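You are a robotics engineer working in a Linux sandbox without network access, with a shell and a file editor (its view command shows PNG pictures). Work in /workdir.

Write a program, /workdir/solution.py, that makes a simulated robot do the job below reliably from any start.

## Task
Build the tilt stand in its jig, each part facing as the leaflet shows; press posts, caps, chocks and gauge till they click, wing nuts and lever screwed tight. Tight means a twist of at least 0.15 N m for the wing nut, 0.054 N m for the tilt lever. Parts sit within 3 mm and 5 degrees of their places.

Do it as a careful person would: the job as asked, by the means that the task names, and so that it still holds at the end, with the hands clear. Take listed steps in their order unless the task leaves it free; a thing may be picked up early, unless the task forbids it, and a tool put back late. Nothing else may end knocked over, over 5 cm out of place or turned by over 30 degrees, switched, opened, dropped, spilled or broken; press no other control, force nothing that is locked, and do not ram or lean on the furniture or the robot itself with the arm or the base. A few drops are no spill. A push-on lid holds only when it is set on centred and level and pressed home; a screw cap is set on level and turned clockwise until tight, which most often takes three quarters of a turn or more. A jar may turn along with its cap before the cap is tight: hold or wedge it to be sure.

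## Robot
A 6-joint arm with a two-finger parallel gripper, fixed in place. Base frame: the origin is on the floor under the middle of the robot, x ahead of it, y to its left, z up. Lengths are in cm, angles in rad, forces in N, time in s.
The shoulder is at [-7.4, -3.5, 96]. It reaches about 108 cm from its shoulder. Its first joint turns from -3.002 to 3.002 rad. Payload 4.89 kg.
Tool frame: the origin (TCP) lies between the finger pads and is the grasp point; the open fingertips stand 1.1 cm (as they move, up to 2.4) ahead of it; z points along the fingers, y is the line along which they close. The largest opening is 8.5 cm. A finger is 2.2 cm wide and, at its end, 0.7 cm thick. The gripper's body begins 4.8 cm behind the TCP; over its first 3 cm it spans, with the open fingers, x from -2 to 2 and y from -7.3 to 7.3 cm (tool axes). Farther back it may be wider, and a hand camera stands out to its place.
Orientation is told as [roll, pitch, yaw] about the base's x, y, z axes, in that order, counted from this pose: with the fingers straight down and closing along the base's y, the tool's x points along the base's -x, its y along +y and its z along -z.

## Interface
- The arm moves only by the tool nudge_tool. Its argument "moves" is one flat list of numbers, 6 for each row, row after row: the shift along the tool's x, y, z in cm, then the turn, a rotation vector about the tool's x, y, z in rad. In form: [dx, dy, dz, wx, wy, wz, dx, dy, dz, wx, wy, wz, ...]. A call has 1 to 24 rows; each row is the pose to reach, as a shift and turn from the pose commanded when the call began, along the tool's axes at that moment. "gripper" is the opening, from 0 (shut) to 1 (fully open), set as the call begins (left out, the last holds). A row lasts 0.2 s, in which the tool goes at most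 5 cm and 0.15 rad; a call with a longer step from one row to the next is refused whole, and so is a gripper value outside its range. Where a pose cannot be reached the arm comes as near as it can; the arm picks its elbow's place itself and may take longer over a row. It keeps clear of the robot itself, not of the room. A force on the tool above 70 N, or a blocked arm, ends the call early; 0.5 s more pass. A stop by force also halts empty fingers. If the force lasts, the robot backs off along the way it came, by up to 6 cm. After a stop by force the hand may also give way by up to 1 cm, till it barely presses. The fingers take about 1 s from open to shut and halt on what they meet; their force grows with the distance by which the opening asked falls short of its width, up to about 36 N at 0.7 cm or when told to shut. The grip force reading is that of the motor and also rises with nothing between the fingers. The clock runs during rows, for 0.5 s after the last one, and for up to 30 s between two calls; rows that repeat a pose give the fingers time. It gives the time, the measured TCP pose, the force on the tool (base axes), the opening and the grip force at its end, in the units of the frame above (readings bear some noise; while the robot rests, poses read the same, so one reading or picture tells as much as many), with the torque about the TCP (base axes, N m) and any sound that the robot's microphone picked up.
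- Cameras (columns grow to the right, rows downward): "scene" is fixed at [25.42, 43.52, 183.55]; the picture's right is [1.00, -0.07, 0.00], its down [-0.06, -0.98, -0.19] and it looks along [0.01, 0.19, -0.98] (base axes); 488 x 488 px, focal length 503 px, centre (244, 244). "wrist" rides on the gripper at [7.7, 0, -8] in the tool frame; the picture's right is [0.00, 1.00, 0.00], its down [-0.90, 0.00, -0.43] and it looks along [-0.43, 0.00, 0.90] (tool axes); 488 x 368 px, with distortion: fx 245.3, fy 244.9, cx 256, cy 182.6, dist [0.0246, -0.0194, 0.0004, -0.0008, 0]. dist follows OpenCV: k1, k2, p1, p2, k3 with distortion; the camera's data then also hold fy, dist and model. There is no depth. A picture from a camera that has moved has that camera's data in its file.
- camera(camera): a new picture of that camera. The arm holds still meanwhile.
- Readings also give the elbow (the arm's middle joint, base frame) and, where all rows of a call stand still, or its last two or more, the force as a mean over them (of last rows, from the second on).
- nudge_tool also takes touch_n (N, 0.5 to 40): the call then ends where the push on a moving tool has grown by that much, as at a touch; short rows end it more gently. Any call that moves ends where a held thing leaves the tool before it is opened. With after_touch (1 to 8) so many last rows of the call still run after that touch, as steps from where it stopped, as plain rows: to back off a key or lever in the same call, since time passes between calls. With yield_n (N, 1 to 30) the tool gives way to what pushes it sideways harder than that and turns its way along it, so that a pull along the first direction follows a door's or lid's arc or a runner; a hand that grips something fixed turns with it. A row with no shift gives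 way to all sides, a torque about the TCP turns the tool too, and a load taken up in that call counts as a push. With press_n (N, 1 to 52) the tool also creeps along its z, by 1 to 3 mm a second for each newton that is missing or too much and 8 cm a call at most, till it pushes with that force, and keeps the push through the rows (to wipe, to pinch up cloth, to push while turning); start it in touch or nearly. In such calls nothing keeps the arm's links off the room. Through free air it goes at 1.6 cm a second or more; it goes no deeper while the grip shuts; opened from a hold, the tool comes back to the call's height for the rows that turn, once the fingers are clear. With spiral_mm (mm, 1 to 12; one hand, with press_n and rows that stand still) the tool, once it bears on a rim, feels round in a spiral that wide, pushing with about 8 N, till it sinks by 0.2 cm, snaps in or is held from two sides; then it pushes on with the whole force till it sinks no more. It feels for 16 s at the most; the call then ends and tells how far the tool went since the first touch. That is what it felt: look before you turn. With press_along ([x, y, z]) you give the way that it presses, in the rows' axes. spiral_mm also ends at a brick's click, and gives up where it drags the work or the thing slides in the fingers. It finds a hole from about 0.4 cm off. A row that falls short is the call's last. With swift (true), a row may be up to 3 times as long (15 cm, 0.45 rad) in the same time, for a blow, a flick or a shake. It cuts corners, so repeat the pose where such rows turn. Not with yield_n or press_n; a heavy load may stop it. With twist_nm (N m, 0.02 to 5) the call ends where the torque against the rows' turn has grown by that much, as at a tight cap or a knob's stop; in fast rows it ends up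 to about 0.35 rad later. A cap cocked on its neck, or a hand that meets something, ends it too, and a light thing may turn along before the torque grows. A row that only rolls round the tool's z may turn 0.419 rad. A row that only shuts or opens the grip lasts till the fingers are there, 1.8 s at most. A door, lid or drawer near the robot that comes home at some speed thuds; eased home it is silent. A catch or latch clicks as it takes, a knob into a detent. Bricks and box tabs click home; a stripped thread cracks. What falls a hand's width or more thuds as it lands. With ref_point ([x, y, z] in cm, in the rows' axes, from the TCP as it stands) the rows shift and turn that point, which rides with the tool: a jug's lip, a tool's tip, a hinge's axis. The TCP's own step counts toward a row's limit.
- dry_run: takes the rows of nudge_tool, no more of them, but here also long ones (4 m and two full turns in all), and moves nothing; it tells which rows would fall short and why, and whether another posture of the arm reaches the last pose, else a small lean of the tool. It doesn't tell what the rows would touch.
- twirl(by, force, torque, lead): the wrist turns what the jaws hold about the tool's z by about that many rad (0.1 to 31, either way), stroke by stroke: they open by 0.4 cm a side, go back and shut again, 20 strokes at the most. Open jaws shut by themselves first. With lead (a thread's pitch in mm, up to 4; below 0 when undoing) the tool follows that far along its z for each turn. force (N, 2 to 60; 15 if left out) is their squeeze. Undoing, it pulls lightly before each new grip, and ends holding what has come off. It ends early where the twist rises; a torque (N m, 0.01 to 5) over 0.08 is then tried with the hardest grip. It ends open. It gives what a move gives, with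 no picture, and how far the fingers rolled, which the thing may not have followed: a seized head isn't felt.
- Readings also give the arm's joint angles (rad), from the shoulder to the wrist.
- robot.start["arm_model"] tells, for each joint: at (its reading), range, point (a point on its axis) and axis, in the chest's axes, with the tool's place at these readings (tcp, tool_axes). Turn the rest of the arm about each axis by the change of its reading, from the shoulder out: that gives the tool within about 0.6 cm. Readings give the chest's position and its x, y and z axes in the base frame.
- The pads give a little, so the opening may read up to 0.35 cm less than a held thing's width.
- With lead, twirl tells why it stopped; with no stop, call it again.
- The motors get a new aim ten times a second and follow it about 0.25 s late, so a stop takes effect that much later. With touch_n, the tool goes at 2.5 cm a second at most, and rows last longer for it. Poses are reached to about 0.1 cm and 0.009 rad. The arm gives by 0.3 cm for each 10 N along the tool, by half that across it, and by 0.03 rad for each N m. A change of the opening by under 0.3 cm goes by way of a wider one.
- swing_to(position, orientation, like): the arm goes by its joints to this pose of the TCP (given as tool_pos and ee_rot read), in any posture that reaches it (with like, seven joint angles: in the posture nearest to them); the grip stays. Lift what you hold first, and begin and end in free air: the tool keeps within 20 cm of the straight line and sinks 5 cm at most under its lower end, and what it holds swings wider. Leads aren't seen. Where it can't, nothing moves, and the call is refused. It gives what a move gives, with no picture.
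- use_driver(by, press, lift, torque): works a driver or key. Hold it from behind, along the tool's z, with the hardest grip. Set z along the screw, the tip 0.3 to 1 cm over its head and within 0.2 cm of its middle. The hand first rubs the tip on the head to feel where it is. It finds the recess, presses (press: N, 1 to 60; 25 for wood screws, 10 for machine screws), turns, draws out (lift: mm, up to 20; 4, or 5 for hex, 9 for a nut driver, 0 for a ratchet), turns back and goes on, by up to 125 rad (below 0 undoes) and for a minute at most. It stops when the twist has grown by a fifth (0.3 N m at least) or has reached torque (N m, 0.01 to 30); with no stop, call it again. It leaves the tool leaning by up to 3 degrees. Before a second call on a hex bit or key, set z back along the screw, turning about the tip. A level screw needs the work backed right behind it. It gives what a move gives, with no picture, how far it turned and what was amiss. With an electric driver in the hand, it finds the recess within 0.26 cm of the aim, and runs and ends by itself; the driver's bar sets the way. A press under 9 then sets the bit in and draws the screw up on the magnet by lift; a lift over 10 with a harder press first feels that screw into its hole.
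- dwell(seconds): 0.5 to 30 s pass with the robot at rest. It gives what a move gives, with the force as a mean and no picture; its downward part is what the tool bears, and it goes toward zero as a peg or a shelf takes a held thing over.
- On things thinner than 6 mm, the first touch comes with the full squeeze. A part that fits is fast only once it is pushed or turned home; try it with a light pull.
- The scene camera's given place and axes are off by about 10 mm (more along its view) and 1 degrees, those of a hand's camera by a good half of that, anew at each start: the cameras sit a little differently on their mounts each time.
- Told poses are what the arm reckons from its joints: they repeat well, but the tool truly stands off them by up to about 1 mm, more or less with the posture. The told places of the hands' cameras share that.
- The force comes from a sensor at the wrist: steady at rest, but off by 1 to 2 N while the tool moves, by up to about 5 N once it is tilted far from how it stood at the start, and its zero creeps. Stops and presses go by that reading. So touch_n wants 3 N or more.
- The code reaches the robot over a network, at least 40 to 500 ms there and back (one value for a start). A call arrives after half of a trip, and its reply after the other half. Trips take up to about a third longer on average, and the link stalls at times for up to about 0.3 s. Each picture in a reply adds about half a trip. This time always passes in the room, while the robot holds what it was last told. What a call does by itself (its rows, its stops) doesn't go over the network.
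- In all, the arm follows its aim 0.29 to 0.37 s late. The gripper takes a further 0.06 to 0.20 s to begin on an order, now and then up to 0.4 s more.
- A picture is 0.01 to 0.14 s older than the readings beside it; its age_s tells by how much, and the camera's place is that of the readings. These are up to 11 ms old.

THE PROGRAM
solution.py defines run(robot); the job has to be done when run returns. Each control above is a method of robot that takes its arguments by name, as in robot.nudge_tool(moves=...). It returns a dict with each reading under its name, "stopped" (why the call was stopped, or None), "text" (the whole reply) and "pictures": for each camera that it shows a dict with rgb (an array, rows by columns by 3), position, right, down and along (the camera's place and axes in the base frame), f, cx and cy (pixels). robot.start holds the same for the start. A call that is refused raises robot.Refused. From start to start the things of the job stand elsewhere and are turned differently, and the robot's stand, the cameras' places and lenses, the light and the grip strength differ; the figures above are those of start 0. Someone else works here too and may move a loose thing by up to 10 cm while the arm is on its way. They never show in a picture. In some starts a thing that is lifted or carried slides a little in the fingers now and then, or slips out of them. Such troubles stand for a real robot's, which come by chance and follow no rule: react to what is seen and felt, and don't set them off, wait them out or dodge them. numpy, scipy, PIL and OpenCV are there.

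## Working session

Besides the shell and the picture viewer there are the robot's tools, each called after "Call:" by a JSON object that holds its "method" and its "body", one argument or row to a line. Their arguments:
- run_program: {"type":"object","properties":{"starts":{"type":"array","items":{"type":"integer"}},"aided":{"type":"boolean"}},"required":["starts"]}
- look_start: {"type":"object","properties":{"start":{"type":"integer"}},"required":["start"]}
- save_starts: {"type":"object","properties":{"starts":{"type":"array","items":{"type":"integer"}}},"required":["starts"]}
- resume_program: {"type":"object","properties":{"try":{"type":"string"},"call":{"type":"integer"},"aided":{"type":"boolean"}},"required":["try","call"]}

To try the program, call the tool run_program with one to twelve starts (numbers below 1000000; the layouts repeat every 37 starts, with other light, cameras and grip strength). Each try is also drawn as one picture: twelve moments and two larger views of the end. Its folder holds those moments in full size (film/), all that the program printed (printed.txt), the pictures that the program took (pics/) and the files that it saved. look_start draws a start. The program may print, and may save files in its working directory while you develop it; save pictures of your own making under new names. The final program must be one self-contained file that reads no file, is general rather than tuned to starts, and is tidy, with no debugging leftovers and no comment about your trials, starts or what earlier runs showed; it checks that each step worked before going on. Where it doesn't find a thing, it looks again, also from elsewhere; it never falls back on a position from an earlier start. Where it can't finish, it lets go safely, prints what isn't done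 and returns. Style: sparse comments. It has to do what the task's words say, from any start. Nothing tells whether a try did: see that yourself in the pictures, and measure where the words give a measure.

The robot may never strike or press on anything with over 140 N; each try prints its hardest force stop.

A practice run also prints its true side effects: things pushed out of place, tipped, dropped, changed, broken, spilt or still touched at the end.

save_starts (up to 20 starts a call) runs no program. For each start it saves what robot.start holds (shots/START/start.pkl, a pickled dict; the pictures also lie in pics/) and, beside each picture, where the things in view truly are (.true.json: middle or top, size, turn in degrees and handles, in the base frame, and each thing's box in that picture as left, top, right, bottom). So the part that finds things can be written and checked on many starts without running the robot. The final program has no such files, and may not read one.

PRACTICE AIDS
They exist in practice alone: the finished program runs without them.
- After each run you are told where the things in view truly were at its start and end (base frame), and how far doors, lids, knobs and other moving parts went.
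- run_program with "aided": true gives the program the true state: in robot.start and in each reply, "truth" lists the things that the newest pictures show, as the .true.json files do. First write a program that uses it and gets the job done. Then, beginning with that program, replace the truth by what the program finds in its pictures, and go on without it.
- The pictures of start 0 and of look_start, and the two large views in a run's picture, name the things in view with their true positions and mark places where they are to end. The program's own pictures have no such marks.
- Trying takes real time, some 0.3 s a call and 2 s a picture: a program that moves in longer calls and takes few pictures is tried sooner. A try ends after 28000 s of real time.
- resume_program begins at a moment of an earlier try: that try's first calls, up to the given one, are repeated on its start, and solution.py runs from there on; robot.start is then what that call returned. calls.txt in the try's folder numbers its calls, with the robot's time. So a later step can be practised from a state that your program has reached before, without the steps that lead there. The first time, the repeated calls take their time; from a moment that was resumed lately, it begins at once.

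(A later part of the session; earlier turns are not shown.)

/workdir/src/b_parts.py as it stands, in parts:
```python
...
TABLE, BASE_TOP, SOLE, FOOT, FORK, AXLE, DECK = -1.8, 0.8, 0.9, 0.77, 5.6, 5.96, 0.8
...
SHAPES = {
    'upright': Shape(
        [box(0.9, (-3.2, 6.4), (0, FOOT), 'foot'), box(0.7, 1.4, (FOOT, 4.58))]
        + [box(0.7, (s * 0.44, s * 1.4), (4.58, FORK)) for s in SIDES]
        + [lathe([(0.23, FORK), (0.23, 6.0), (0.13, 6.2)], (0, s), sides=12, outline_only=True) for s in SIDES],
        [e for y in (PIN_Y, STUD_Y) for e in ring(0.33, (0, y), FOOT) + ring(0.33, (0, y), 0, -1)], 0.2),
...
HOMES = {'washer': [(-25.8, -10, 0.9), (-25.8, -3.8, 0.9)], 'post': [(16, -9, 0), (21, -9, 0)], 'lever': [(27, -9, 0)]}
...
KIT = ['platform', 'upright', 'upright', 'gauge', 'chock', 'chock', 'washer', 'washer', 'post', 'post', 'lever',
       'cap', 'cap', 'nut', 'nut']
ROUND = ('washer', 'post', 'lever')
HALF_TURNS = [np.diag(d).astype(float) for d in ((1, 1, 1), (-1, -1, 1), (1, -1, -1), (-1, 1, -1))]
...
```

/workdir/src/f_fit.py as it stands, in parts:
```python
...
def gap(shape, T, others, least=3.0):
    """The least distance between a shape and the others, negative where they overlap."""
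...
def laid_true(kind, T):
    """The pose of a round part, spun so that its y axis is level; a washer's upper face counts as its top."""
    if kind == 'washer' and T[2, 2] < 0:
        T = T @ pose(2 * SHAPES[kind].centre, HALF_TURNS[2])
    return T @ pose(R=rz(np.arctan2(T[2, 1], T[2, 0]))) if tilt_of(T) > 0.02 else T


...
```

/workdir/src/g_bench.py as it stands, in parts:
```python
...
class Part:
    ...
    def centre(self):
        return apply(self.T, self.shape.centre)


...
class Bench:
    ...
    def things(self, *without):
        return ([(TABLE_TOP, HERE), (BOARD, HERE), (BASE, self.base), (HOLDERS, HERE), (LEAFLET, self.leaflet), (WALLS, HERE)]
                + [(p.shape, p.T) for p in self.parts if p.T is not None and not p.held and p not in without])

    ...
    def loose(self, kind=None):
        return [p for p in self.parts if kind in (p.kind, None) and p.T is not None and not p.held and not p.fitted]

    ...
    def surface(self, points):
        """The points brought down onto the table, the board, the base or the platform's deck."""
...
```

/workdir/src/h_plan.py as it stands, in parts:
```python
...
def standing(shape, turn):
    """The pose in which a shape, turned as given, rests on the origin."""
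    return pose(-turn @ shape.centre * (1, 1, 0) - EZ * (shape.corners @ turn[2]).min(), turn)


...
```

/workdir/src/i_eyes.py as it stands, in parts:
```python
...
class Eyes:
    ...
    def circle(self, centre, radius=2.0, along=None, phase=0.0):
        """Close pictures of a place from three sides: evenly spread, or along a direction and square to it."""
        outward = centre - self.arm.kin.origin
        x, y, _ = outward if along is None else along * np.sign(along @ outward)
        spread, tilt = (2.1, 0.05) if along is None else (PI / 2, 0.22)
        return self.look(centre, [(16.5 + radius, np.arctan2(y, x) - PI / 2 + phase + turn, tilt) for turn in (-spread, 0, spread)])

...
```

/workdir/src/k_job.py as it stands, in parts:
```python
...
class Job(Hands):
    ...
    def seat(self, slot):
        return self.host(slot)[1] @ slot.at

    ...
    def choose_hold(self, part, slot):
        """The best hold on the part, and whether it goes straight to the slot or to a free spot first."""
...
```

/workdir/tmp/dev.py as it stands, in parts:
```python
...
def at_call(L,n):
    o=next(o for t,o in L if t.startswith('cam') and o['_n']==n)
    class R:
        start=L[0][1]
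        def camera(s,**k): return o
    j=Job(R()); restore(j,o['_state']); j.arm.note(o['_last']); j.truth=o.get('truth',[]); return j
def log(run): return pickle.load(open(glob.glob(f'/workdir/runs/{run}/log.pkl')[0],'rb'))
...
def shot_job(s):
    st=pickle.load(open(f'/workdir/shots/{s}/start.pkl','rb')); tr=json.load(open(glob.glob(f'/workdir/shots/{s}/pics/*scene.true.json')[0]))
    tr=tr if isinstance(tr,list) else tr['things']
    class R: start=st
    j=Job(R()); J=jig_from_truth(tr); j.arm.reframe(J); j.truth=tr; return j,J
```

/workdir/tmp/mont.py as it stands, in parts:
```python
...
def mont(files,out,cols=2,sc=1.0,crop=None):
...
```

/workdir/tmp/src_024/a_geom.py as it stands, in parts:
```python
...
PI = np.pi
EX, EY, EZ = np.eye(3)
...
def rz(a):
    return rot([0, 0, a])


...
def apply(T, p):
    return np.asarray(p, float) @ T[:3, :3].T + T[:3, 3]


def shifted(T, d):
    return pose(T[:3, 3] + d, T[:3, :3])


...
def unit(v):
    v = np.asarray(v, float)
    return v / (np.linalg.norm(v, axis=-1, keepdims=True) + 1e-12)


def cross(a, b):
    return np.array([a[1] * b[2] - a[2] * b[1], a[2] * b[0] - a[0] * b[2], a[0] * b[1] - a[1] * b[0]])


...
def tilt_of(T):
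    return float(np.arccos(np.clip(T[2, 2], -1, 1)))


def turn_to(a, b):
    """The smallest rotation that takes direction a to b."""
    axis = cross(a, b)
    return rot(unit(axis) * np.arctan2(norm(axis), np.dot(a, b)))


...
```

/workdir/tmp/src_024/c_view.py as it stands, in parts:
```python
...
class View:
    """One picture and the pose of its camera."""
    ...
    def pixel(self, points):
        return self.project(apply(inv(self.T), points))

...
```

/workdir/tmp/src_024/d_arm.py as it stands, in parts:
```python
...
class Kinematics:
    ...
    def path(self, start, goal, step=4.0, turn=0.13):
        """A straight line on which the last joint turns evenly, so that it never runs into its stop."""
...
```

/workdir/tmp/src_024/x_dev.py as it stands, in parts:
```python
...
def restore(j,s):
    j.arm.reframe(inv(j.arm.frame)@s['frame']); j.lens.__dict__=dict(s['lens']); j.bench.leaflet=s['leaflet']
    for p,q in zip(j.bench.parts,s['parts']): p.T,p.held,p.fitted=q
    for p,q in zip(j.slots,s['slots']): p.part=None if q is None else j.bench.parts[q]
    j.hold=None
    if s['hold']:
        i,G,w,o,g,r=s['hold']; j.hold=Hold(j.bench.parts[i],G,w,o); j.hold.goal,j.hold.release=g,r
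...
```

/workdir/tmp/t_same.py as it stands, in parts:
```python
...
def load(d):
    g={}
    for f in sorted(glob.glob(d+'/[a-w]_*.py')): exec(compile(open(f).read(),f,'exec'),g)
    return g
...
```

View /workdir/tmp/m1015.png

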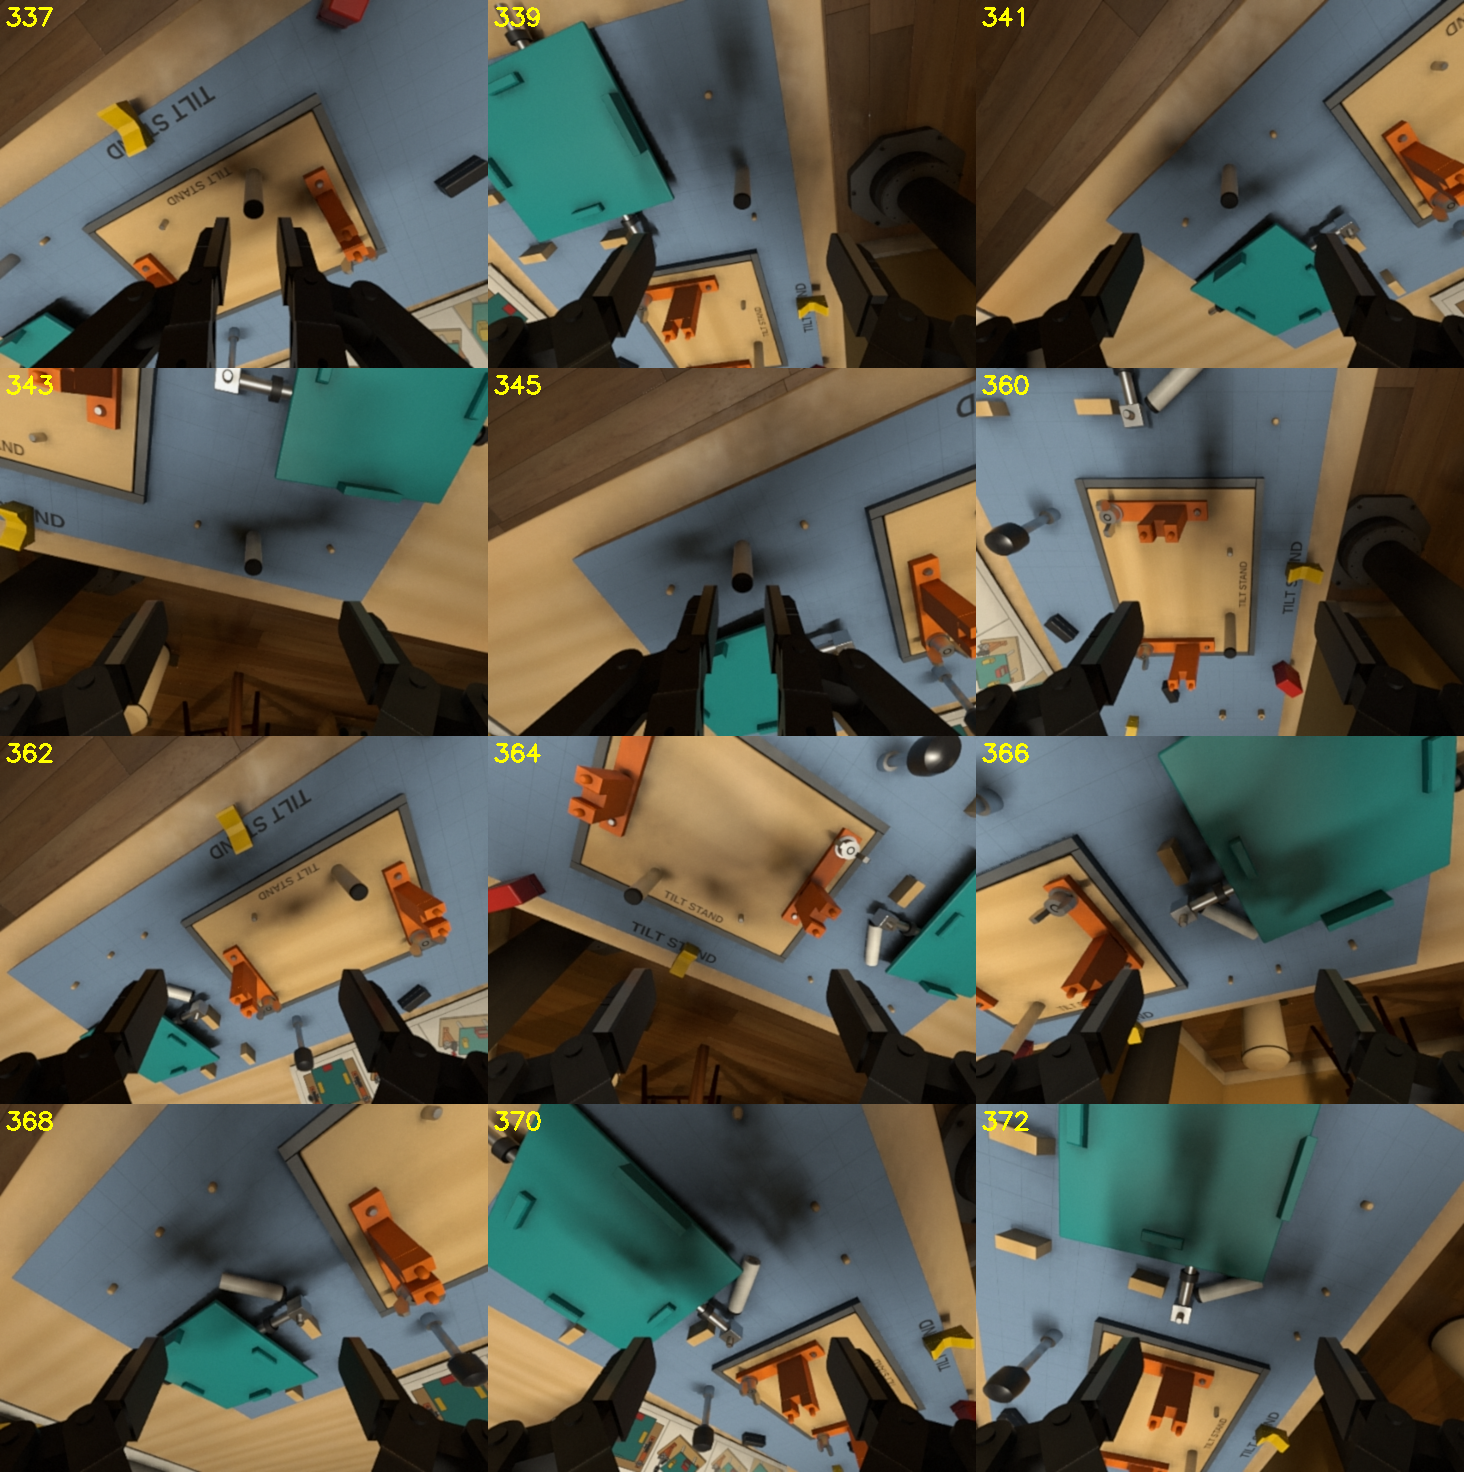

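```bash
cd /workdir; cat src/a_geom.py; sed -n 1,149p src/d_arm.py
```

```text
"""Builds the tilt stand: finds the parts with the cameras, sets them upright and fits them in the leaflet's order.

Lengths are in cm. Poses are 4 x 4 matrices. The jig frame lies on the board under the middle of the
stand's base, x to the right and y towards the leaflet.
"""
import collections
import contextlib
import functools
import itertools

import cv2
import numpy as np
from scipy import ndimage, sparse
from scipy.spatial import ConvexHull
from scipy.spatial.transform import Rotation

PI = np.pi
EX, EY, EZ = np.eye(3)
DOWN = np.diag([-1.0, 1.0, -1.0])


def say(*a, **k): pass #dbg
# ---------------------------------------------------------------- geometry

def rot(v):
    return cv2.Rodrigues(np.asarray(v, float))[0]


def rotvec(R):
    return Rotation.from_matrix(R[:3, :3]).as_rotvec()


def rz(a):
    return rot([0, 0, a])


def pose(p=(0, 0, 0), R=None):
    T = np.eye(4)
    T[:3, 3] = p
    if R is not None:
        T[:3, :3] = R
    return T


def inv(T):
    return pose(-T[:3, :3].T @ T[:3, 3], T[:3, :3].T)


def apply(T, p):
    return np.asarray(p, float) @ T[:3, :3].T + T[:3, 3]


def shifted(T, d):
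    return pose(T[:3, 3] + d, T[:3, :3])


def twist(x):
    return pose(x[:3], rot(x[3:6]))


def untwist(T):
    return np.r_[T[:3, 3], rotvec(T)]


def norm(v):
    return float(np.linalg.norm(v))


def unit(v):
    v = np.asarray(v, float)
    return v / (np.linalg.norm(v, axis=-1, keepdims=True) + 1e-12)


def cross(a, b):
    return np.array([a[1] * b[2] - a[2] * b[1], a[2] * b[0] - a[0] * b[2], a[0] * b[1] - a[1] * b[0]])


def wrap(a):
    return (a + PI) % (2 * PI) - PI


def yaw_of(T):
    return float(np.arctan2(T[1, 0] - T[0, 1], T[0, 0] + T[1, 1]))


def tilt_of(T):
    return float(np.arccos(np.clip(T[2, 2], -1, 1)))


def turn_to(a, b):
    """The smallest rotation that takes direction a to b."""
    axis = cross(a, b)
    return rot(unit(axis) * np.arctan2(norm(axis), np.dot(a, b)))


def level(T):
    return pose(T[:3, 3], turn_to(T[:3, 2], EZ) @ T[:3, :3])


# ---------------------------------------------------------------- shapes

class Solid:
    """A convex piece of a shape."""

    def __init__(self, corners, tag='', outline_only=False):
        corners = np.asarray(corners, float)
        hull = ConvexHull(corners)
        keep = np.unique(np.round(hull.equations, 5) + 0.0, axis=0, return_index=True)[1]
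        self.planes = hull.equations[keep]
        self.corners = corners[hull.vertices]
        self.tag = tag
        self.edges = []
        on = np.abs(self.corners @ self.planes[:, :3].T + self.planes[:, 3]) < 1e-4
        shared = on.T.astype(int) @ on.astype(int)
        for i, j in zip(*np.nonzero(np.triu(shared, 1) >= 2)):
            a, b = self.corners[on[:, i] & on[:, j]][:2]
            n, m = self.planes[i, :3], self.planes[j, :3]
            self.edges.append((a, b, n, m, outline_only or n @ m > 0.93))

    def depth(self, points):
        """Signed distance to the surface, negative inside; a little short near corners."""
        return (points @ self.planes[:, :3].T + self.planes[:, 3]).max(-1)


def box(x, y, z, tag=''):
    spans = [(-s, s) if np.isscalar(s) else s for s in (x, y, z)]
    return Solid(list(itertools.product(*spans)), tag)


def prism(profile, axis, span, tag='', **kw):
    return Solid([np.insert(np.array(p, float), axis, s) for p in profile for s in span], tag, **kw)


def lathe(profile, at=(0, 0), axis=2, tag='', sides=20, **kw):
    """A convex body of revolution from (radius, height) pairs."""
    turn = np.arange(sides) * 2 * PI / sides
    return Solid([np.insert([at[0] + r * np.cos(a), at[1] + r * np.sin(a)], axis, h)
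                  for r, h in profile for a in turn], tag, **kw)


def rod(r, span, at=(0, 0), axis=2, tag=''):
    return lathe([(r, span[0]), (r, span[1])], at, axis, tag)


def loop(points, normal, tag='mark'):
    """Edges drawn on a face: the rim of a hole, a slot or a display."""
    points, normal = np.asarray(points, float), np.asarray(normal, float)
    return [(a, b, normal, normal, False, tag) for a, b in zip(points, np.roll(points, -1, 0))]


def ring(r, at, z, up=1, tag='mark'):
    turn = np.arange(16) * PI / 8
    return loop(np.c_[at[0] + r * np.cos(turn), at[1] + r * np.sin(turn), np.full(16, z)], up * EZ, tag)


class Shape:
    """Convex pieces, with points along their edges for matching against pictures."""

    def __init__(self, solids, marks=(), step=0.2):
        self.solids = solids
        self.corners = np.vstack([s.corners for s in solids])
        self.lo, self.hi = self.corners.min(0), self.corners.max(0)
        self.centre = (self.lo + self.hi) / 2
        self.radius = np.linalg.norm(self.corners - self.centre, axis=1).max()
        self.planes = np.vstack([s.planes for s in solids])
        self.starts = np.cumsum([0] + [len(s.planes) for s in solids])[:-1]
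        edges = [e + (s.tag,) for s in solids for e in s.edges] + list(marks)
        rows, tags = [], []
        for a, b, n, m, smooth, tag in edges:
            length = norm(b - a)
            count = max(1, round(length / step))
            for t in (np.arange(count) + 0.5) / count:
                rows.append(np.r_[a + (b - a) * t, (b - a) / length, n, m, smooth, length / count])
                tags.append(tag)
        rows, tags = np.array(rows), np.array(tags)
        point, n, m = rows[:, :3], rows[:, 6:9], rows[:, 9:12]
        # where two pieces meet flush there is no edge
        flush = np.zeros(len(rows), bool)
        for a, b in ((n, m), (m, n)):
            out = unit(a - b * (a * b).sum(1, keepdims=True))
            flush |= (self.depth(point + 0.02 * out - 0.004 * b) < 0) & (self.depth(point + 0.02 * out + 0.004 * b) > 0)
        flush &= (n * m).sum(1) < 0.999
        keep = ~flush & (self.depth(point) > -0.005)
        rows, self.tags = rows[keep], tags[keep]
        self.point, self.tangent, self.n, self.m = rows[:, :3], rows[:, 3:6], rows[:, 6:9], rows[:, 9:12]
        self.smooth, self.length = rows[:, 12] > 0, rows[:, 13]
        points = np.vstack([self.corners, self.point])
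        self.hull = points[np.unique(np.floor(points / step), axis=0, return_index=True)[1]]

    def depth(self, points):
        d = points @ self.planes[:, :3].T + self.planes[:, 3]
        return np.maximum.reduceat(d, self.starts, axis=-1).min(-1)

    def entry(self, eye, points, shrink=0.0):
        """The fraction of the way from eye to each point at which the shape is hit; inf for a miss."""
        at_eye = (self.planes[:, :3] @ eye + self.planes[:, 3] + shrink).astype(np.float32)
        slope = (points - eye).astype(np.float32) @ self.planes[:, :3].T.astype(np.float32)
        slope[np.abs(slope) < 1e-7] = 1e-7
        t = -at_eye / slope
        enter = np.maximum.reduceat(np.where(slope < 0, t, 0), self.starts, axis=1)
        leave = np.minimum.reduceat(np.where(slope > 0, t, np.inf), self.starts, axis=1)
        return np.where(enter < leave, enter, np.inf).min(1)

    def visible(self, eye):
        """Indices of the edge points seen from eye, and which of them lie on the outline."""
        to_eye = eye - self.point
        a, b = (to_eye * self.n).sum(1) > 0, (to_eye * self.m).sum(1) > 0
        idx = np.nonzero(np.where(self.smooth, a != b, a | b))[0]
        hit = self.entry(eye, self.point[idx], 0.012)
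        return idx[hit > 1], ((a != b)[idx] & np.isinf(hit))[hit > 1]


# ---------------------------------------------------------------- arm

class Kinematics:
    """Closed-form inverse kinematics for the elbow-up posture, sized from the robot's own arm model."""

    def __init__(self, start):
        model = start['arm_model']
        point = np.array(model['point']) + start['chest position']
        axis = np.array(model['axis'])
        tcp = np.array(model['tcp']) + start['chest position']
        side = axis[1]
        flat = point - np.outer(point @ side, side)
        wrist = point[5] + axis[5] * ((point[6] - point[5]) @ axis[5])
        self.origin = np.r_[point[0, :2], point[1, 2]]
        self.upper, self.fore = norm(flat[3] - flat[1]), norm(flat[4] - flat[3])
        self.link = abs((wrist - point[4]) @ axis[5])
        self.offset = (wrist - self.origin) @ side
        self.hand = norm(tcp - wrist)
        self.limits = np.array(model['range'])[[0, 1, 3, 4, 5, 6]]
        self.heading = 0.0

    def reframe(self, D):
        self.origin, self.heading = apply(inv(D), self.origin), self.heading + yaw_of(D)

    def frame(self, p, z):
        """Joints 1 to 5 for a tool at p pointing along z, the tool's axes at zero roll, and the reach to spare."""
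        w = p - self.hand * z - self.origin
        q1 = np.arctan2(w[1], w[0]) - np.arcsin(min(1.0, self.offset / max(norm(w[:2]), 1e-6)))
        out, side, _ = rz(q1).T
        link = unit(cross(z, side))
        r, h = (w - self.link * link) @ out, (w - self.link * link)[2]
        a, b = self.upper, self.fore
        q3 = np.arccos(np.clip((r * r + h * h - a * a - b * b) / (2 * a * b), -1, 1))
        q2 = np.arctan2(r, h) - np.arctan2(b * np.sin(q3), a + b * np.cos(q3))
        q4 = q2 + q3 + np.arctan2(link[2], link @ out)
        q5 = np.arccos(np.clip(z @ side, -1, 1))
        return np.array([wrap(q1 + self.heading), q2, q3, q4, q5]), np.array([-link, cross(link, z), z]).T, a + b - np.hypot(r, h)

    def links(self, T):
        """Points along the wrist and the forearm."""
        q, R, _ = self.frame(T[:3, 3], T[:3, 2])
        out, side, _ = rz(q[0] - self.heading).T
        wrist = T[:3, 3] - self.hand * T[:3, 2]
        knuckle = wrist + self.link * R[:, 0]
        end = knuckle - self.offset * side
        elbow = self.origin + self.upper * (np.sin(q[1]) * out + np.cos(q[1]) * EZ)
        return np.array([wrist + 5 * T[:3, 2], wrist - 2 * T[:3, 2], knuckle, knuckle + 2 * R[:, 0], (knuckle + end) / 2, end,
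                         (3 * end + elbow) / 4, (end + elbow) / 2])

    def solve(self, T):
        q, R, spare = self.frame(T[:3, 3], T[:3, 2])
        return np.r_[q, np.arctan2(T[:3, 0] @ R[:, 1], T[:3, 0] @ R[:, 0])], spare

    def roll(self, T):
        return self.solve(T)[0][5]

    def with_roll(self, p, z, roll):
        return pose(p, self.frame(p, z)[1] @ rz(roll))

    def reaches(self, T, spare=1.0, margin=0.06):
        q, left = self.solve(T)
        others = [0, 1, 3, 4, 5]
        within = (q > self.limits[:, 0] + margin) & (q < self.limits[:, 1] - margin)
        return left > spare and within[others].all() and q[2] < 2.6 and 0.45 < q[4] < PI - 0.45

    def path(self, start, goal, step=4.0, turn=0.13):
        """A straight line on which the last joint turns evenly, so that it never runs into its stop."""
        r0, r1 = self.roll(start), self.roll(goal)
        lean = rotvec(turn_to(start[:3, 2], goal[:3, 2]))
        count = max(1, int(np.ceil(norm(goal[:3, 3] - start[:3, 3]) / step)))
        while True:
            poses = [self.with_roll(start[:3, 3] * (1 - t) + goal[:3, 3] * t, rot(lean * t) @ start[:3, 2], r0 + (r1 - r0) * t)
                     for t in np.arange(1, count + 1) / count]
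            widest = max(norm(rotvec(inv(a) @ b)) for a, b in zip([start] + poses, poses))
            if widest <= turn:
                return poses
            count = max(count + 1, int(count * widest / turn))


class Arm:
    """The robot's controls in terms of poses. aim is the pose last commanded, T the one measured."""

    def __init__(self, robot):
        self.robot = robot
        self.kin = Kinematics(robot.start)
        self.frame = HERE
        self.clicks = 0
        self.note(robot.start)
        self.aim = self.T

    def reframe(self, D):
        self.frame = self.frame @ D
        self.T, self.aim = inv(D) @ self.T, inv(D) @ self.aim
        self.kin.reframe(D)

    def note(self, reply):
        self.T = inv(self.frame) @ pose(reply['tool_pos'], Rotation.from_euler('xyz', reply['ee_rot']).as_matrix() @ DOWN)
        self.force = np.array(reply.get('mean force', reply['force']), float) @ self.frame[:3, :3]
        self.torque = np.array(reply['torque'], float) @ self.frame[:3, :3]
        self.opening = reply['opening']
        self.stopped = bool(reply['stopped']) or 'out of reach' in reply['text']
        heard = ' '.join(line for line in reply['text'].splitlines() if line.startswith('heard'))
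        self.clicks += 'snap' in heard or 'click' in heard

    def rows(self, poses, jaw=None, **options):
        """Runs through the poses; tells whether it got to the last."""
        if jaw is not None:
            options['gripper'] = float(np.clip(jaw / 8.5, 0, 1))
        for i in range(0, len(poses), 24):
            back = inv(self.aim)
            self.note(self.robot.nudge_tool(moves=[float(x) for T in poses[i:i + 24] for x in untwist(back @ T)], **options))
            self.aim = self.T if self.stopped or 'press_n' in options else poses[i:i + 24][-1]
            if self.stopped:
                return False
        return True

    def move(self, *goals, step=4.0, hold=0, fast=False, **options):
        poses, start = [], self.aim
        for goal in goals:
            poses += self.kin.path(start, goal, 8.0, 0.3) if fast else self.kin.path(start, goal, step)
            start = goal
            poses += [goal] * fast
        return self.rows(poses + [start] * hold, **options, **({'swift': True} if fast else {}))

    def settle(self, goal, within=0.025):
        """In free air, brings the measured pose onto the goal."""
        for _ in range(4):
            error = untwist(inv(self.T) @ goal)
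            if norm(error[:3]) + 3 * norm(error[3:]) < within:
                break
            self.aim = self.T
            self.move(goal, step=1.5, hold=1)
        self.aim = self.T

    def press(self, force, rows=5, **options):
        self.rows([self.aim] * rows, press_n=force, press_along=[float(v) for v in -self.aim[2, :3]], **options)

    def grip(self, opening):
        self.rows([self.aim], jaw=opening)

    def wait(self, seconds=0.5):
        self.note(self.robot.dwell(seconds=seconds))

    def view(self, camera='wrist'):
        view = View(self.robot.camera(camera=camera)['pictures'][camera], self.frame)
        view.tool, view.opening = self.T, self.opening
        return view
```

```bash
cd /workdir; grep -n "^def \|^class \|^[A-Z_]* =" src/f_fit.py; sed -n '/^def stances/,/^def facing/p' src/f_fit.py | head -120; nproc; ls runs | awk -F_ '{print $1}' | uniq -c | tail -12; ls runs/024_start127
```

```text
5:FREE = np.array([1, 1, 1, 0.5, 0.5, 0.5])
6:FLAT = np.array([1, 1, 0.003, 0.001, 0.001, 0.5])
9:def about(T, centre, x):
15:def in_reach(shape, T, others):
20:def refine(shape, T, views, others, sigma=FREE, reaches=(5, 4, 3, 2, 1.5, 1.5), axes=np.eye(3), colour=None, pivot=None):
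42:def evidence(shape, T, views, others):
49:def gap(shape, T, others, least=3.0):
64:def attitudes(kind):
80:def guesses(kind, centre, views, fixed, count, spread=5):
133:def seams(view, fixed):
143:def alike(kind, A, B, shift, turn):
152:def outline_match(kind, T, views, others):
173:def rested(kind, T):
185:def merit(kind, T, views, others):
200:def locate(kind, centre, views, others, count=10, spread=5):
225:def polish(kind, T, views, others):
238:def laid_true(kind, T):
245:def spots(x, y, z):
249:def seam(x, y, z, normal):
256:MARKS = {
264:GAUGE_TONE = np.array([[1.3, 0, 0]])
267:def mark_odds(mark, T, view, others):
297:def facing(kind, T, views, others):
2
      8 017
     12 018
     12 019
      1 020
     12 021
     12 022
     12 023
     12 024
     12 025
      1 026
      1 027
     12 028
calls.txt
film
film.png
log.pkl
notes.txt
pics
printed.txt
solution.py
```

```bash
cd /workdir; sed -n 9,80p src/f_fit.py; sed -n 170,245p src/f_fit.py; grep -l "" runs/024_start1*/log.pkl | wc -l; df -h . | tail -1
```

```text
def about(T, centre, x):
    """T moved by the twist x, given in the outer axes about the point centre of its own frame."""
    c = apply(T, centre)
    return pose(c + x[:3], rot(x[3:])) @ pose(-c) @ T


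def in_reach(shape, T, others):
    c = apply(T, shape.centre)
    return [(s, To) for s, To in others if norm(apply(To, s.centre) - c) < s.radius + shape.radius + 12]


def refine(shape, T, views, others, sigma=FREE, reaches=(5, 4, 3, 2, 1.5, 1.5), axes=np.eye(3), colour=None, pivot=None):
    """Fits a pose to the edges in the views, or to the outline of a colour.

    sigma tells how far the pose may stray from T along the axes, and about them at the pivot.
    """
    x, pivot = np.zeros(6), shape.centre if pivot is None else pivot
    frame = np.kron(np.eye(2), axes)
    prior = frame @ np.diag(np.asarray(sigma, float) ** -2) @ frame.T
    for reach in reaches:
        now = about(T, pivot, x)
        H, g = prior.copy(), -prior @ x
        for view in views:
            e = Edges(view, shape, now, reach, others, view.stencil(colour) if colour else None)
            A, w = e.by_object(pivot) @ np.kron(np.eye(2), now[:3, :3].T), 4 * e.pull(0.3 + reach / (1.5 if colour else 3))
            if colour:
                w *= e.outline & (shape.tags[e.idx] != 'steel')
            H += A.T @ (A * w[:, None])
            g += A.T @ (w * e.offset)
        x = x + np.linalg.solve(H, g)
    return about(T, pivot, x)


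def evidence(shape, T, views, others):
    """The length of edge that the views confirm at that pose, and the length that they should show."""
    edges = [Edges(view, shape, T, 2.5, others) for view in views]
    return (sum((e.weight * e.strength * np.exp(-0.5 * (e.offset / 0.75) ** 2)).sum() for e in edges),
            sum(e.weight.sum() for e in edges) + 1e-6)


def gap(shape, T, others, least=3.0):
    """The least distance between a shape and the others, negative where they overlap."""
    c = apply(T, shape.centre)
    for other, To in others:
        if norm(c - apply(To, other.centre)) < shape.radius + other.radius + least:
            between = inv(To) @ T
            for a, b, M in ((shape, other, between), (other, shape, inv(between))):
                points = apply(M, a.hull)
                points = points[(abs(points - b.centre) < b.hi - b.centre + max(least, 0)).all(1)]
                if len(points):
                    least = min(least, b.depth(points).min())
    return least


@functools.lru_cache(None)
def attitudes(kind):
    """Rotations that cover the ways a part can lie, each look once."""
    k = np.arange(130) + 0.5
    z = 1 - k / 65
    r = np.sqrt(1 - z * z)
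    ups = np.vstack([EZ, EX, EY, -EZ, -EX, -EY, np.c_[r * np.cos(2.4 * k), r * np.sin(2.4 * k), z]])
    if kind in ROUND:
        ups = np.c_[np.hypot(ups[:, 0], ups[:, 1]), 0 * ups[:, 0], ups[:, 2]]
    kept = []
    for up in ups[ups[:, 2] > (0.7 if kind == 'platform' else -2)]:
        if all(up @ R @ other < 0.975 for other in kept for R in LOOKALIKE[kind]):
            kept.append(up)
    yaws = np.arange(0, 2 * PI, PI / (30 if kind == 'platform' else 15))
    return np.array([rz(yaw) @ (turn_to(up, EZ) if up[2] > -0.99 else HALF_TURNS[2]) for up in kept for yaw in yaws])


def guesses(kind, centre, views, fixed, count, spread=5):
    return both / max(either, both)


def rested(kind, T):
    """The pose turned flat onto the nearest face and lowered onto what is below; None if it lies askew."""
    shape = SHAPES[kind]
    axis = np.argmax(abs(T[2, :3]))
    if abs(T[2, axis]) < np.cos(0.17) or (axis != 2 and kind in ROUND):
        return None
    T = about(T, shape.centre, np.r_[0, 0, 0, rotvec(turn_to(T[:3, axis] * np.sign(T[2, axis]), EZ))])
    low = apply(T, shape.corners)[:, 2].min()
    floor = min((TABLE, 0, BASE_TOP, AXLE + DECK), key=lambda z: abs(z - low))
    return shifted(T, EZ * (floor - low)) if abs(floor - low) < 0.35 else None


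def merit(kind, T, views, others):
    """How well a pose explains the views and obeys gravity; also the share of its edges that is seen."""
    shape = SHAPES[kind]
    found, due = evidence(shape, T, views, others)
    value = found - 0.3 * due
    if kind in HUES:
        value += due * (outline_match(kind, T, views, others) - 0.8)
    x, y, z = apply(T, shape.centre)
    if z < ground(x, y) - 0.15 and kind != 'washer':
        return min(value, 0), 0.0
    clear, on_peg = gap(shape, T, others), kind in ROUND and abs(T[2, 2]) > 0.9
    astray = max(0, clear - 0.12, -clear - (0.6 if on_peg else 0.2 if kind in ROUND else 0.12))
    return value - abs(value) * min(astray, 0.8), found / due


def locate(kind, centre, views, others, count=10, spread=5):
    """The best pose of a part near centre: (merit, share of edges seen, pose)."""
    shape = SHAPES[kind]
    others = in_reach(shape, pose(centre), others)
    results, tried = [], []
    for T in guesses(kind, centre, views, others, count, spread):
        if kind in HUES:
            T = refine(shape, T, views, (), reaches=(14, 10, 7, 5, 3) if shape.radius > 3 else (5, 3), colour=kind)
        else:
            T = refine(shape, T, views, (), reaches=(6, 4, 3) if shape.radius > 2.5 else (3,))
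        if any(alike(kind, T, other, 0.1, 0.04) for other in tried):
            continue
        tried.append(T)
        T = refine(shape, T, views, others, reaches=(3, 2, 2))
        results.append((*merit(kind, T, views, others), T))
    results.sort(key=lambda r: -r[0])
    best = max((polish(kind, T, views, others) for _, _, T in results[:3]), key=lambda r: r[0])
    if 0.4 < best[1] < 0.7 and kind in ('lever', 'post'):
        # a shiny stem shows false edges along its highlights
        for end, way in itertools.product((0.5, shape.hi[2] - 1), np.arange(8) * PI / 4):
            T = about(best[2], EZ * end, np.r_[0, 0, 0, best[2][:3, :3] @ rz(way) @ EX * 0.11])
            results.append(polish(kind, T, views, others))
    return max([best] + results[len(tried):], key=lambda r: r[0])


def polish(kind, T, views, others):
    shape = SHAPES[kind]
    T = refine(shape, T, views, others, reaches=(2, 2, 1.5, 1.5))
    best = (*merit(kind, T, views, others), T)
    flat = rested(kind, T)
    if flat is not None:
        flat = refine(shape, flat, views, others, FLAT, (3, 2, 1.5, 1.5))
        value, share = merit(kind, flat, views, others)
        if value > best[0] - 0.1 * abs(best[0]):
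            return max(value, best[0]), share, flat
    return best


def laid_true(kind, T):
    """The pose of a round part, spun so that its y axis is level; a washer's upper face counts as its top."""
    if kind == 'washer' and T[2, 2] < 0:
        T = T @ pose(2 * SHAPES[kind].centre, HALF_TURNS[2])
    return T @ pose(R=rz(np.arctan2(T[2, 1], T[2, 0]))) if tilt_of(T) > 0.02 else T


def spots(x, y, z):
12
/dev/vda        252G   14G   68G  17% /
```

```bash
cd /workdir; cp -r src tmp/src_025; cat > tmp/mc_gen.py <<'E'
# random resting poses of a part that left the fingers on its way
from dev import *
def stances(kind):
    s=SHAPES[kind]; h=ConvexHull(s.corners); com=s.centre.copy()
    if kind=='upright': com=np.array([0,0.6,2.0])
    if kind=='lever': com=np.array([0,0,4.2])
    if kind=='nut': com=np.array([0,0,0.8])
    if kind=='chock': com=np.array([0,0,0.65])
    rng=np.random.default_rng(0); out=[]
    for n in unit(rng.normal(size=(300,3))):
        f=lambda n:((s.corners-com)@n).max()
        st=0.05
        for _ in range(600):
            c=unit(n+st*rng.normal(size=(12,3))); v=((s.corners-com)@c.T).max(0)
            if v.min()<f(n): n=c[v.argmin()]
            else: st*=0.8
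            if st<1e-4: break
        out.append(n)
    return out
ST={k:stances(k) for k in SHAPES if k!='platform'}
ST['post']=[EX]; ST['washer']=[-EZ]
rng=np.random.default_rng(1); cases=[]
for s in range(124,136):
    L=log(f'024_start{s}'); st={a:b for a,b in L[0][1].items() if a not in('pictures','truth')}
    seen=set()
    for t,o in L:
        if not t.startswith('cam') or not o['_state']['hold']: continue
        S=o['_state']; k=sum(x is not None for x in S['slots'])
        if k in seen or KIT[S['hold'][0]]=='platform': continue
        seen.add(k); j=at_call(L,o['_n']); part=j.hold.part; slot=j.slots[k]
        if part.kind!=slot.kind: continue
        a,b=part.centre,j.seat(slot)[:3,3]; others=j.bench.things(); n=0
        for _ in range(60):
            p=a+(b-a)*rng.random()+rng.normal(size=3)*2
            d=ST[part.kind][rng.integers(len(ST[part.kind]))]
            R=rz(rng.random()*2*PI)@(turn_to(d,-EZ) if d[2]<0.99 else HALF_TURNS[2])
            T=shifted(standing(part.shape,R),j.bench.surface(p))
            def ok(T):
                c=apply(T,part.shape.centre); low=apply(T,part.shape.corners)[:,2].min()
                return gap(part.shape,shifted(T,EZ*0.03),others,0.1)>0.0 and abs(j.bench.surface(c)[2]-low)<0.15 and c[1]>-18
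            if not ok(T): continue
            way=unit(cross(T[:3,2],EZ))*rng.choice([-1,1]) if part.kind in('post','lever') else rz(rng.random()*2*PI)[:,0]
            far=rng.random()*(10 if part.kind=='post' else 3)
            for _ in range(int(far/0.05)):
                if not ok(shifted(T,way*0.05)): break
                T=shifted(T,way*0.05)
            if part.kind in ROUND: T=laid_true(part.kind,T)
            cases.append(dict(run=s,start=st,state=S,slot=k,part=S['hold'][0],T=T,kind=part.kind)); n+=1
            if n==3: break
pickle.dump(cases,open('/workdir/tmp/mc.pkl','wb')); print(len(cases),collections.Counter(c['kind'] for c in cases))
E
cat > tmp/mc.py <<'E'
from dev import *
def case_job(c):
    class R: start=c['start']
    j=Job(R()); restore(j,c['state']); part=j.bench.parts[c['part']]; j.hold=None; part.held=False; part.T=c['T']
    return j,part,j.slots[c['slot']]
cases=pickle.load(open('/workdir/tmp/mc.pkl','rb')) if os.path.exists('/workdir/tmp/mc.pkl') else []
if __name__=='__main__':
    out={}
    for i,c in list(enumerate(cases))[int(sys.argv[1])::2]:
        j,part,slot=case_job(c); t=time.time()
        h,direct=j.choose_hold(part,slot); res='ok' if h else None
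        if not h:
            for name,keep in (('small',('platform',*HOMES)),('all',())):
                for p in j.bench.loose():
                    if p is not part and p.kind not in keep: p.T=None
                if j.choose_hold(part,slot)[0]: res=name; break
        out[i]=res; print(i,c['kind'],res,part.centre.round(1),round(tilt_of(part.T),2),round(time.time()-t,1),flush=True)
    pickle.dump(out,open(f'/workdir/tmp/mc_out{sys.argv[1]}.pkl','wb'))
E
cd tmp; export OMP_NUM_THREADS=1 OPENBLAS_NUM_THREADS=1; time python3 mc_gen.py; (python3 mc.py 0 > mc0.txt 2>&1 &); (python3 mc.py 1 > mc1.txt 2>&1 &); sleep 240; wc -l mc0.txt mc1.txt; cat mc0.txt mc1.txt | grep -v " ok "
```

```text
504 Counter({'upright': 72, 'washer': 72, 'nut': 72, 'post': 72, 'cap': 72, 'chock': 72, 'gauge': 36, 'lever': 36})
  138 mc0.txt
  180 mc1.txt
  318 total
72 chock None [-7.3 -4.5  1.6] 1.57 25.0
118 chock None [ 6.9 -4.5  1.7] 3.14 12.9
264 nut small [-11.6  -1.    1.4] 2.08 5.1
151 cap None [-7.   3.9  1.5] 3.14 10.5
247 gauge None [-3.2  5.2  1.8] 1.57 6.9
259 washer small [-12.5   6.9   0.2] 0.0 0.1
347 washer all [12.9  9.   0.2] 0.0 0.4
real	0m12.349s
user	0m11.793s
sys	0m0.440s
```

```bash
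cd /workdir/tmp; sleep 170; wc -l mc0.txt mc1.txt; cat mc0.txt mc1.txt | grep -v " ok "; grep -h post mc0.txt mc1.txt | head -80
```

```text
  247 mc0.txt
  252 mc1.txt
  499 total
72 chock None [-7.3 -4.5  1.6] 1.57 25.0
118 chock None [ 6.9 -4.5  1.7] 3.14 12.9
264 nut small [-11.6  -1.    1.4] 2.08 5.1
434 nut None [-10.3  -1.    2. ] 0.81 23.6
480 post None [ 7.5 -9.4  0.6] 1.57 0.2
151 cap None [-7.   3.9  1.5] 3.14 10.5
247 gauge None [-3.2  5.2  1.8] 1.57 6.9
259 washer small [-12.5   6.9   0.2] 0.0 0.1
347 washer all [12.9  9.   0.2] 0.0 0.4
409 chock None [-6.7  2.   2.6] 1.57 30.3
18 post ok [ 8.3 -8.4  1.4] 1.57 1.1
20 post ok [0.9 0.9 1.4] 1.57 0.3
22 post ok [21.  -6.4  0.6] 1.57 0.3
60 post ok [-8.8 -5.1  1.4] 1.57 0.4
62 post ok [-3.3 -7.2  1.4] 1.57 0.1
64 post ok [13.9 -9.8  0.6] 1.57 0.2
102 post ok [11.6 -7.   1.4] 1.57 0.2
104 post ok [-1.9 -1.4  1.4] 1.57 0.2
106 post ok [ 2.  -1.1  1.4] 1.57 0.2
144 post ok [11.4 -3.4  1.4] 1.57 0.2
146 post ok [ 2.3 -5.7  1.4] 1.57 0.2
148 post ok [19.5 -7.2  0.6] 1.57 0.2
186 post ok [ 3.6 -5.3  1.4] 1.57 0.2
188 post ok [ 3.2 -6.2  1.4] 1.57 0.2
190 post ok [17.2 -7.8  0.6] 1.57 0.1
228 post ok [11.1 -8.4  1.4] 1.57 0.6
230 post ok [ 5.1 -3.9  1.4] 1.57 0.2
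232 post ok [15.4 -6.2  0.6] 1.57 0.2
270 post ok [-2.5 -3.7  1.4] 1.57 0.1
272 post ok [15.1 -9.1  0.6] 1.57 0.2
274 post ok [ 9.5 -3.8  1.4] 1.57 0.2
312 post ok [16.5 -9.9  0.6] 1.57 0.2
314 post ok [ 10.3 -10.3   0.6] 1.57 0.2
316 post ok [15.3 -9.7  0.6] 1.57 0.6
354 post ok [ 0.3 -8.4  1.4] 1.57 0.4
356 post ok [-1.4 -8.4  1.4] 1.57 0.6
358 post ok [ 16.2 -10.1   0.6] 1.57 0.1
396 post ok [ 8.5 -8.4  1.4] 1.57 0.3
398 post ok [11.6 -8.3  1.4] 1.57 0.1
400 post ok [10.8 -7.3  1.4] 1.57 0.2
438 post ok [-3.8 -5.8  1.4] 1.57 0.1
440 post ok [-3.1 -5.7  1.4] 1.57 0.2
442 post ok [ 9.1 -8.4  1.4] 1.57 0.2
480 post None [ 7.5 -9.4  0.6] 1.57 0.2
482 post ok [ 4.5 -8.4  1.4] 1.57 0.5
484 post ok [17.8 -9.3  0.6] 1.57 0.2
19 post ok [-4.2 -3.6  1.4] 1.57 1.1
21 post ok [14.6 -7.8  0.6] 1.57 0.2
23 post ok [11.6 -8.3  1.4] 1.57 0.5
61 post ok [-7.4 -4.5  1.4] 1.57 0.2
63 post ok [ 18.2 -13.5   0.6] 1.57 0.5
65 post ok [16.1 -4.   0.6] 1.57 0.2
103 post ok [-4.6 -3.   1.4] 1.57 0.3
105 post ok [16.4 -7.2  0.6] 1.57 0.2
107 post ok [ 2.6 -8.4  1.4] 1.57 0.4
145 post ok [-0.4  2.3  1.4] 1.57 0.2
147 post ok [11.6 -7.8  1.4] 1.57 0.3
149 post ok [ 12.7 -13.5   0.6] 1.57 0.1
187 post ok [ 6.8 -8.4  1.4] 1.57 0.1
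189 post ok [22.2 -8.2  0.6] 1.57 0.1
191 post ok [15.  -9.5  0.6] 1.57 0.2
229 post ok [ 4.5 -6.4  1.4] 1.57 0.1
231 post ok [ 14.1 -10.    0.6] 1.57 0.2
233 post ok [11.4 -8.2  1.4] 1.57 0.5
271 post ok [ 6.4 -8.4  1.4] 1.57 0.2
273 post ok [18.  -3.2  0.6] 1.57 0.2
275 post ok [11.6 -7.7  1.4] 1.57 0.2
313 post ok [ 1.1 -8.4  1.4] 1.57 0.6
315 post ok [15.7 -9.9  0.6] 1.57 0.2
317 post ok [ 4.7 -3.3  1.4] 1.57 0.3
355 post ok [ 6.4 -7.7  1.4] 1.57 0.2
357 post ok [11.5 -8.4  1.4] 1.57 0.1
359 post ok [ 12.7 -10.5   0.6] 1.57 0.2
397 post ok [ 2.6 -4.7  1.4] 1.57 0.2
399 post ok [17.5 -7.7  0.6] 1.57 0.2
401 post ok [ 5.6 -6.5  1.4] 1.57 0.2
439 post ok [  8.1 -13.3   0.6] 1.57 1.0
441 post ok [ 10.8 -10.8   0.6] 1.57 0.2
443 post ok [17.5 -8.7  0.6] 1.57 0.2
481 post ok [19.  -9.3  0.6] 1.57 1.0
483 post ok [10.2 -8.4  1.4] 1.57 0.5
485 post ok [15.6 -8.2  0.6] 1.57 0.1
```

```bash
cd /workdir/tmp; ls ../shots | wc -l; cat > t_side.py <<'E'
from dev import *
ims=[];org=[]
for s in range(37):
    try: j,J=shot_job(s)
    except Exception as e: print(s,e); continue
    st=pickle.load(open(f'/workdir/shots/{s}/start.pkl','rb')); v=View(st['pictures']['scene'],J)
    g=np.stack(np.meshgrid(np.arange(-70,70,0.4),np.arange(40,-24,-0.4),[TABLE]),-1)[:,:,0]
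    uv=v.pixel(g).astype(np.float32); im=cv2.remap(v.img[...,::-1].astype(np.uint8),uv[...,0],uv[...,1],cv2.INTER_LINEAR)
    for x in (-47,47): cv2.circle(im,(int((x+70)/0.4),100),32,(0,0,255),1)
    cv2.putText(im,str(s),(3,14),0,0.5,(0,255,255),1); ims.append(im); org.append(j.arm.kin.origin[:2])
mont(ims,'side.png',4); print(np.array(org).round().astype(int).tolist())
E
python3 t_side.py
```

```text
40
[[-23, -71], [-30, -72], [-30, -62], [-30, -62], [-20, -62], [-25, -67], [-25, -67], [-25, -62], [-30, -62], [-25, -72], [-15, -72], [-28, -66], [-20, -67], [-28, -62], [-33, -71], [-25, -72], [-30, -62], [-20, -67], [-28, -72], [-15, -72], [-30, -72], [-30, -72], [-25, -62], [-28, -66], [-33, -57], [-15, -62], [-33, -66], [-30, -57], [-20, -62], [-15, -67], [-33, -62], [-33, -66], [-33, -71], [-20, -52], [-20, -57], [-23, -57], [-25, -52]]
```

View /workdir/tmp/side.png

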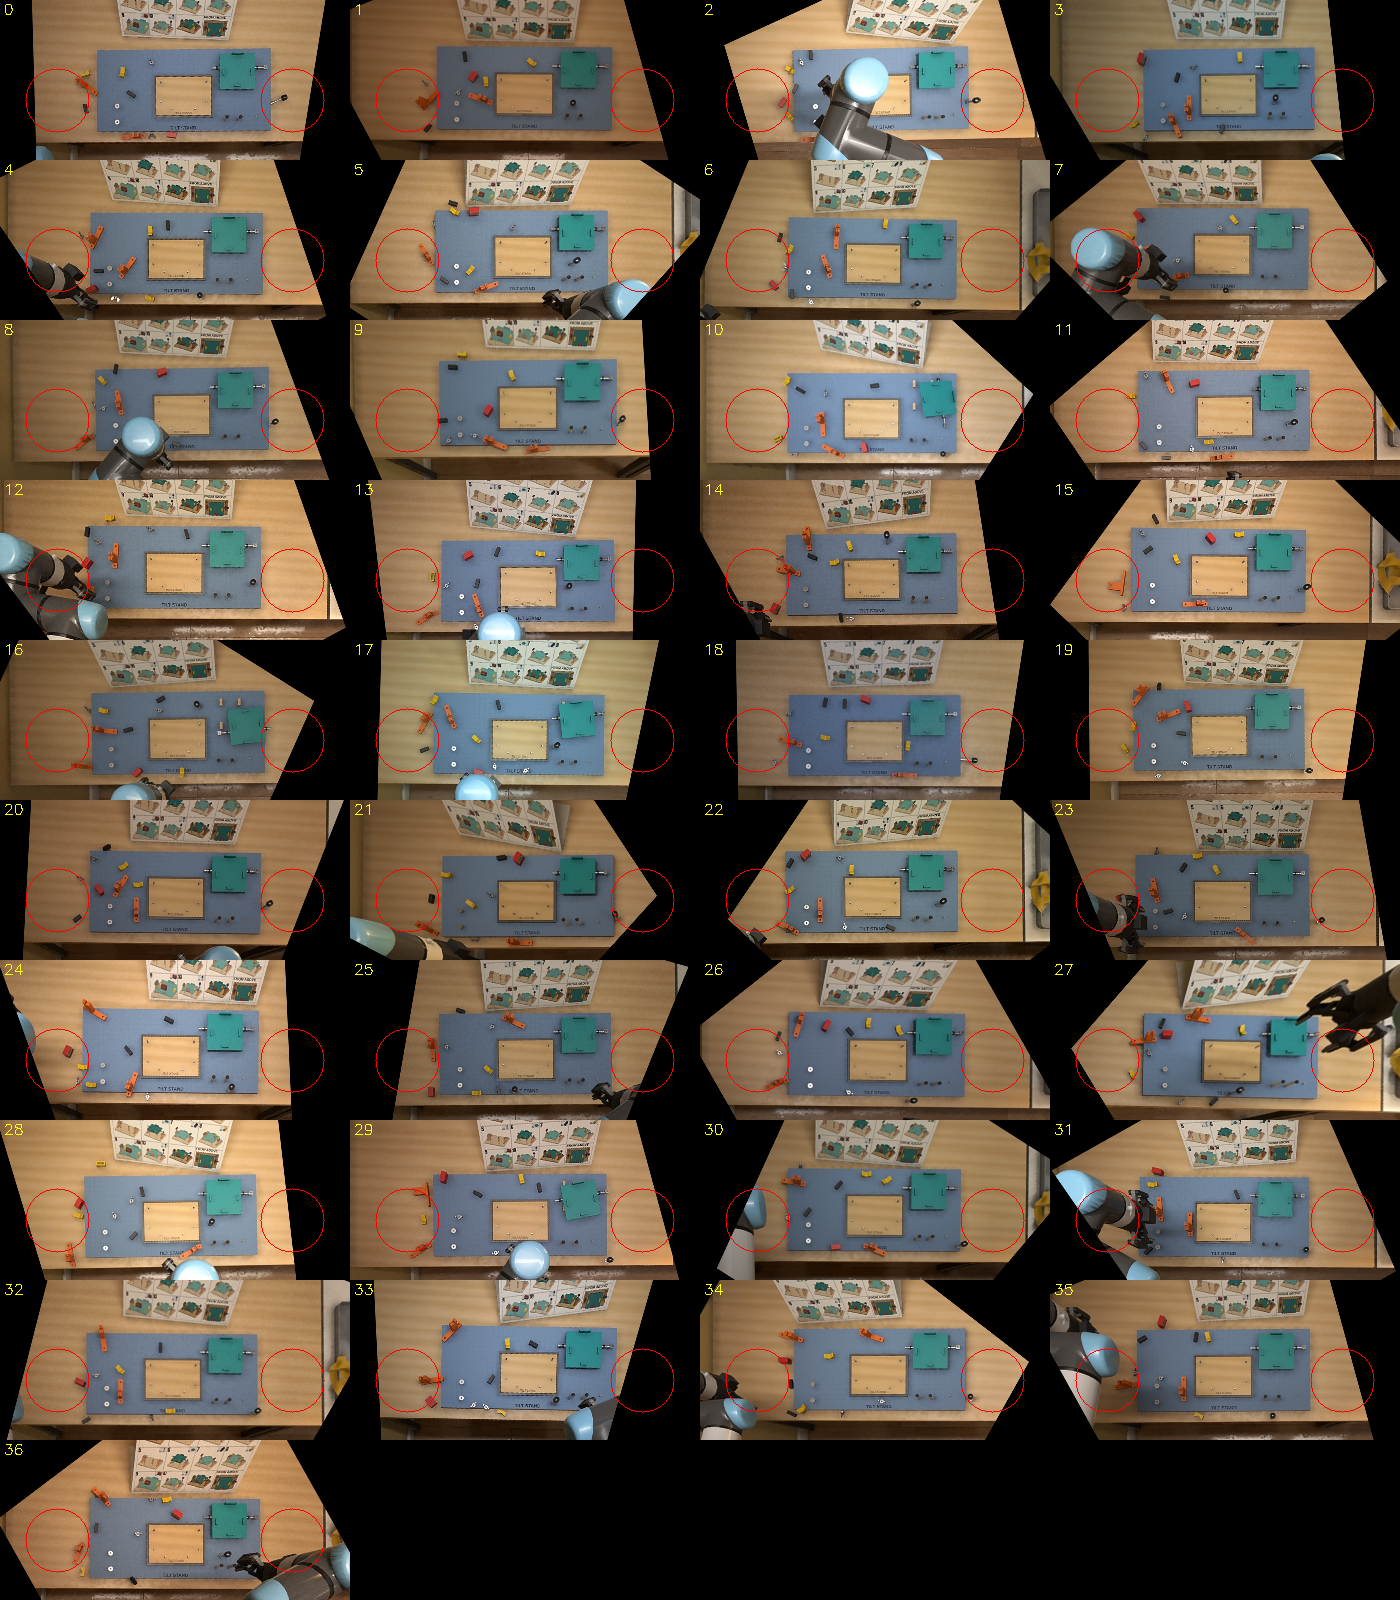

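Call:
{"method": "save_starts", "body": {
  "starts": [1015]
}}

```text
shots/1015: start.pkl, pics/000_scene.true.json, pics/000_wrist.true.json
```

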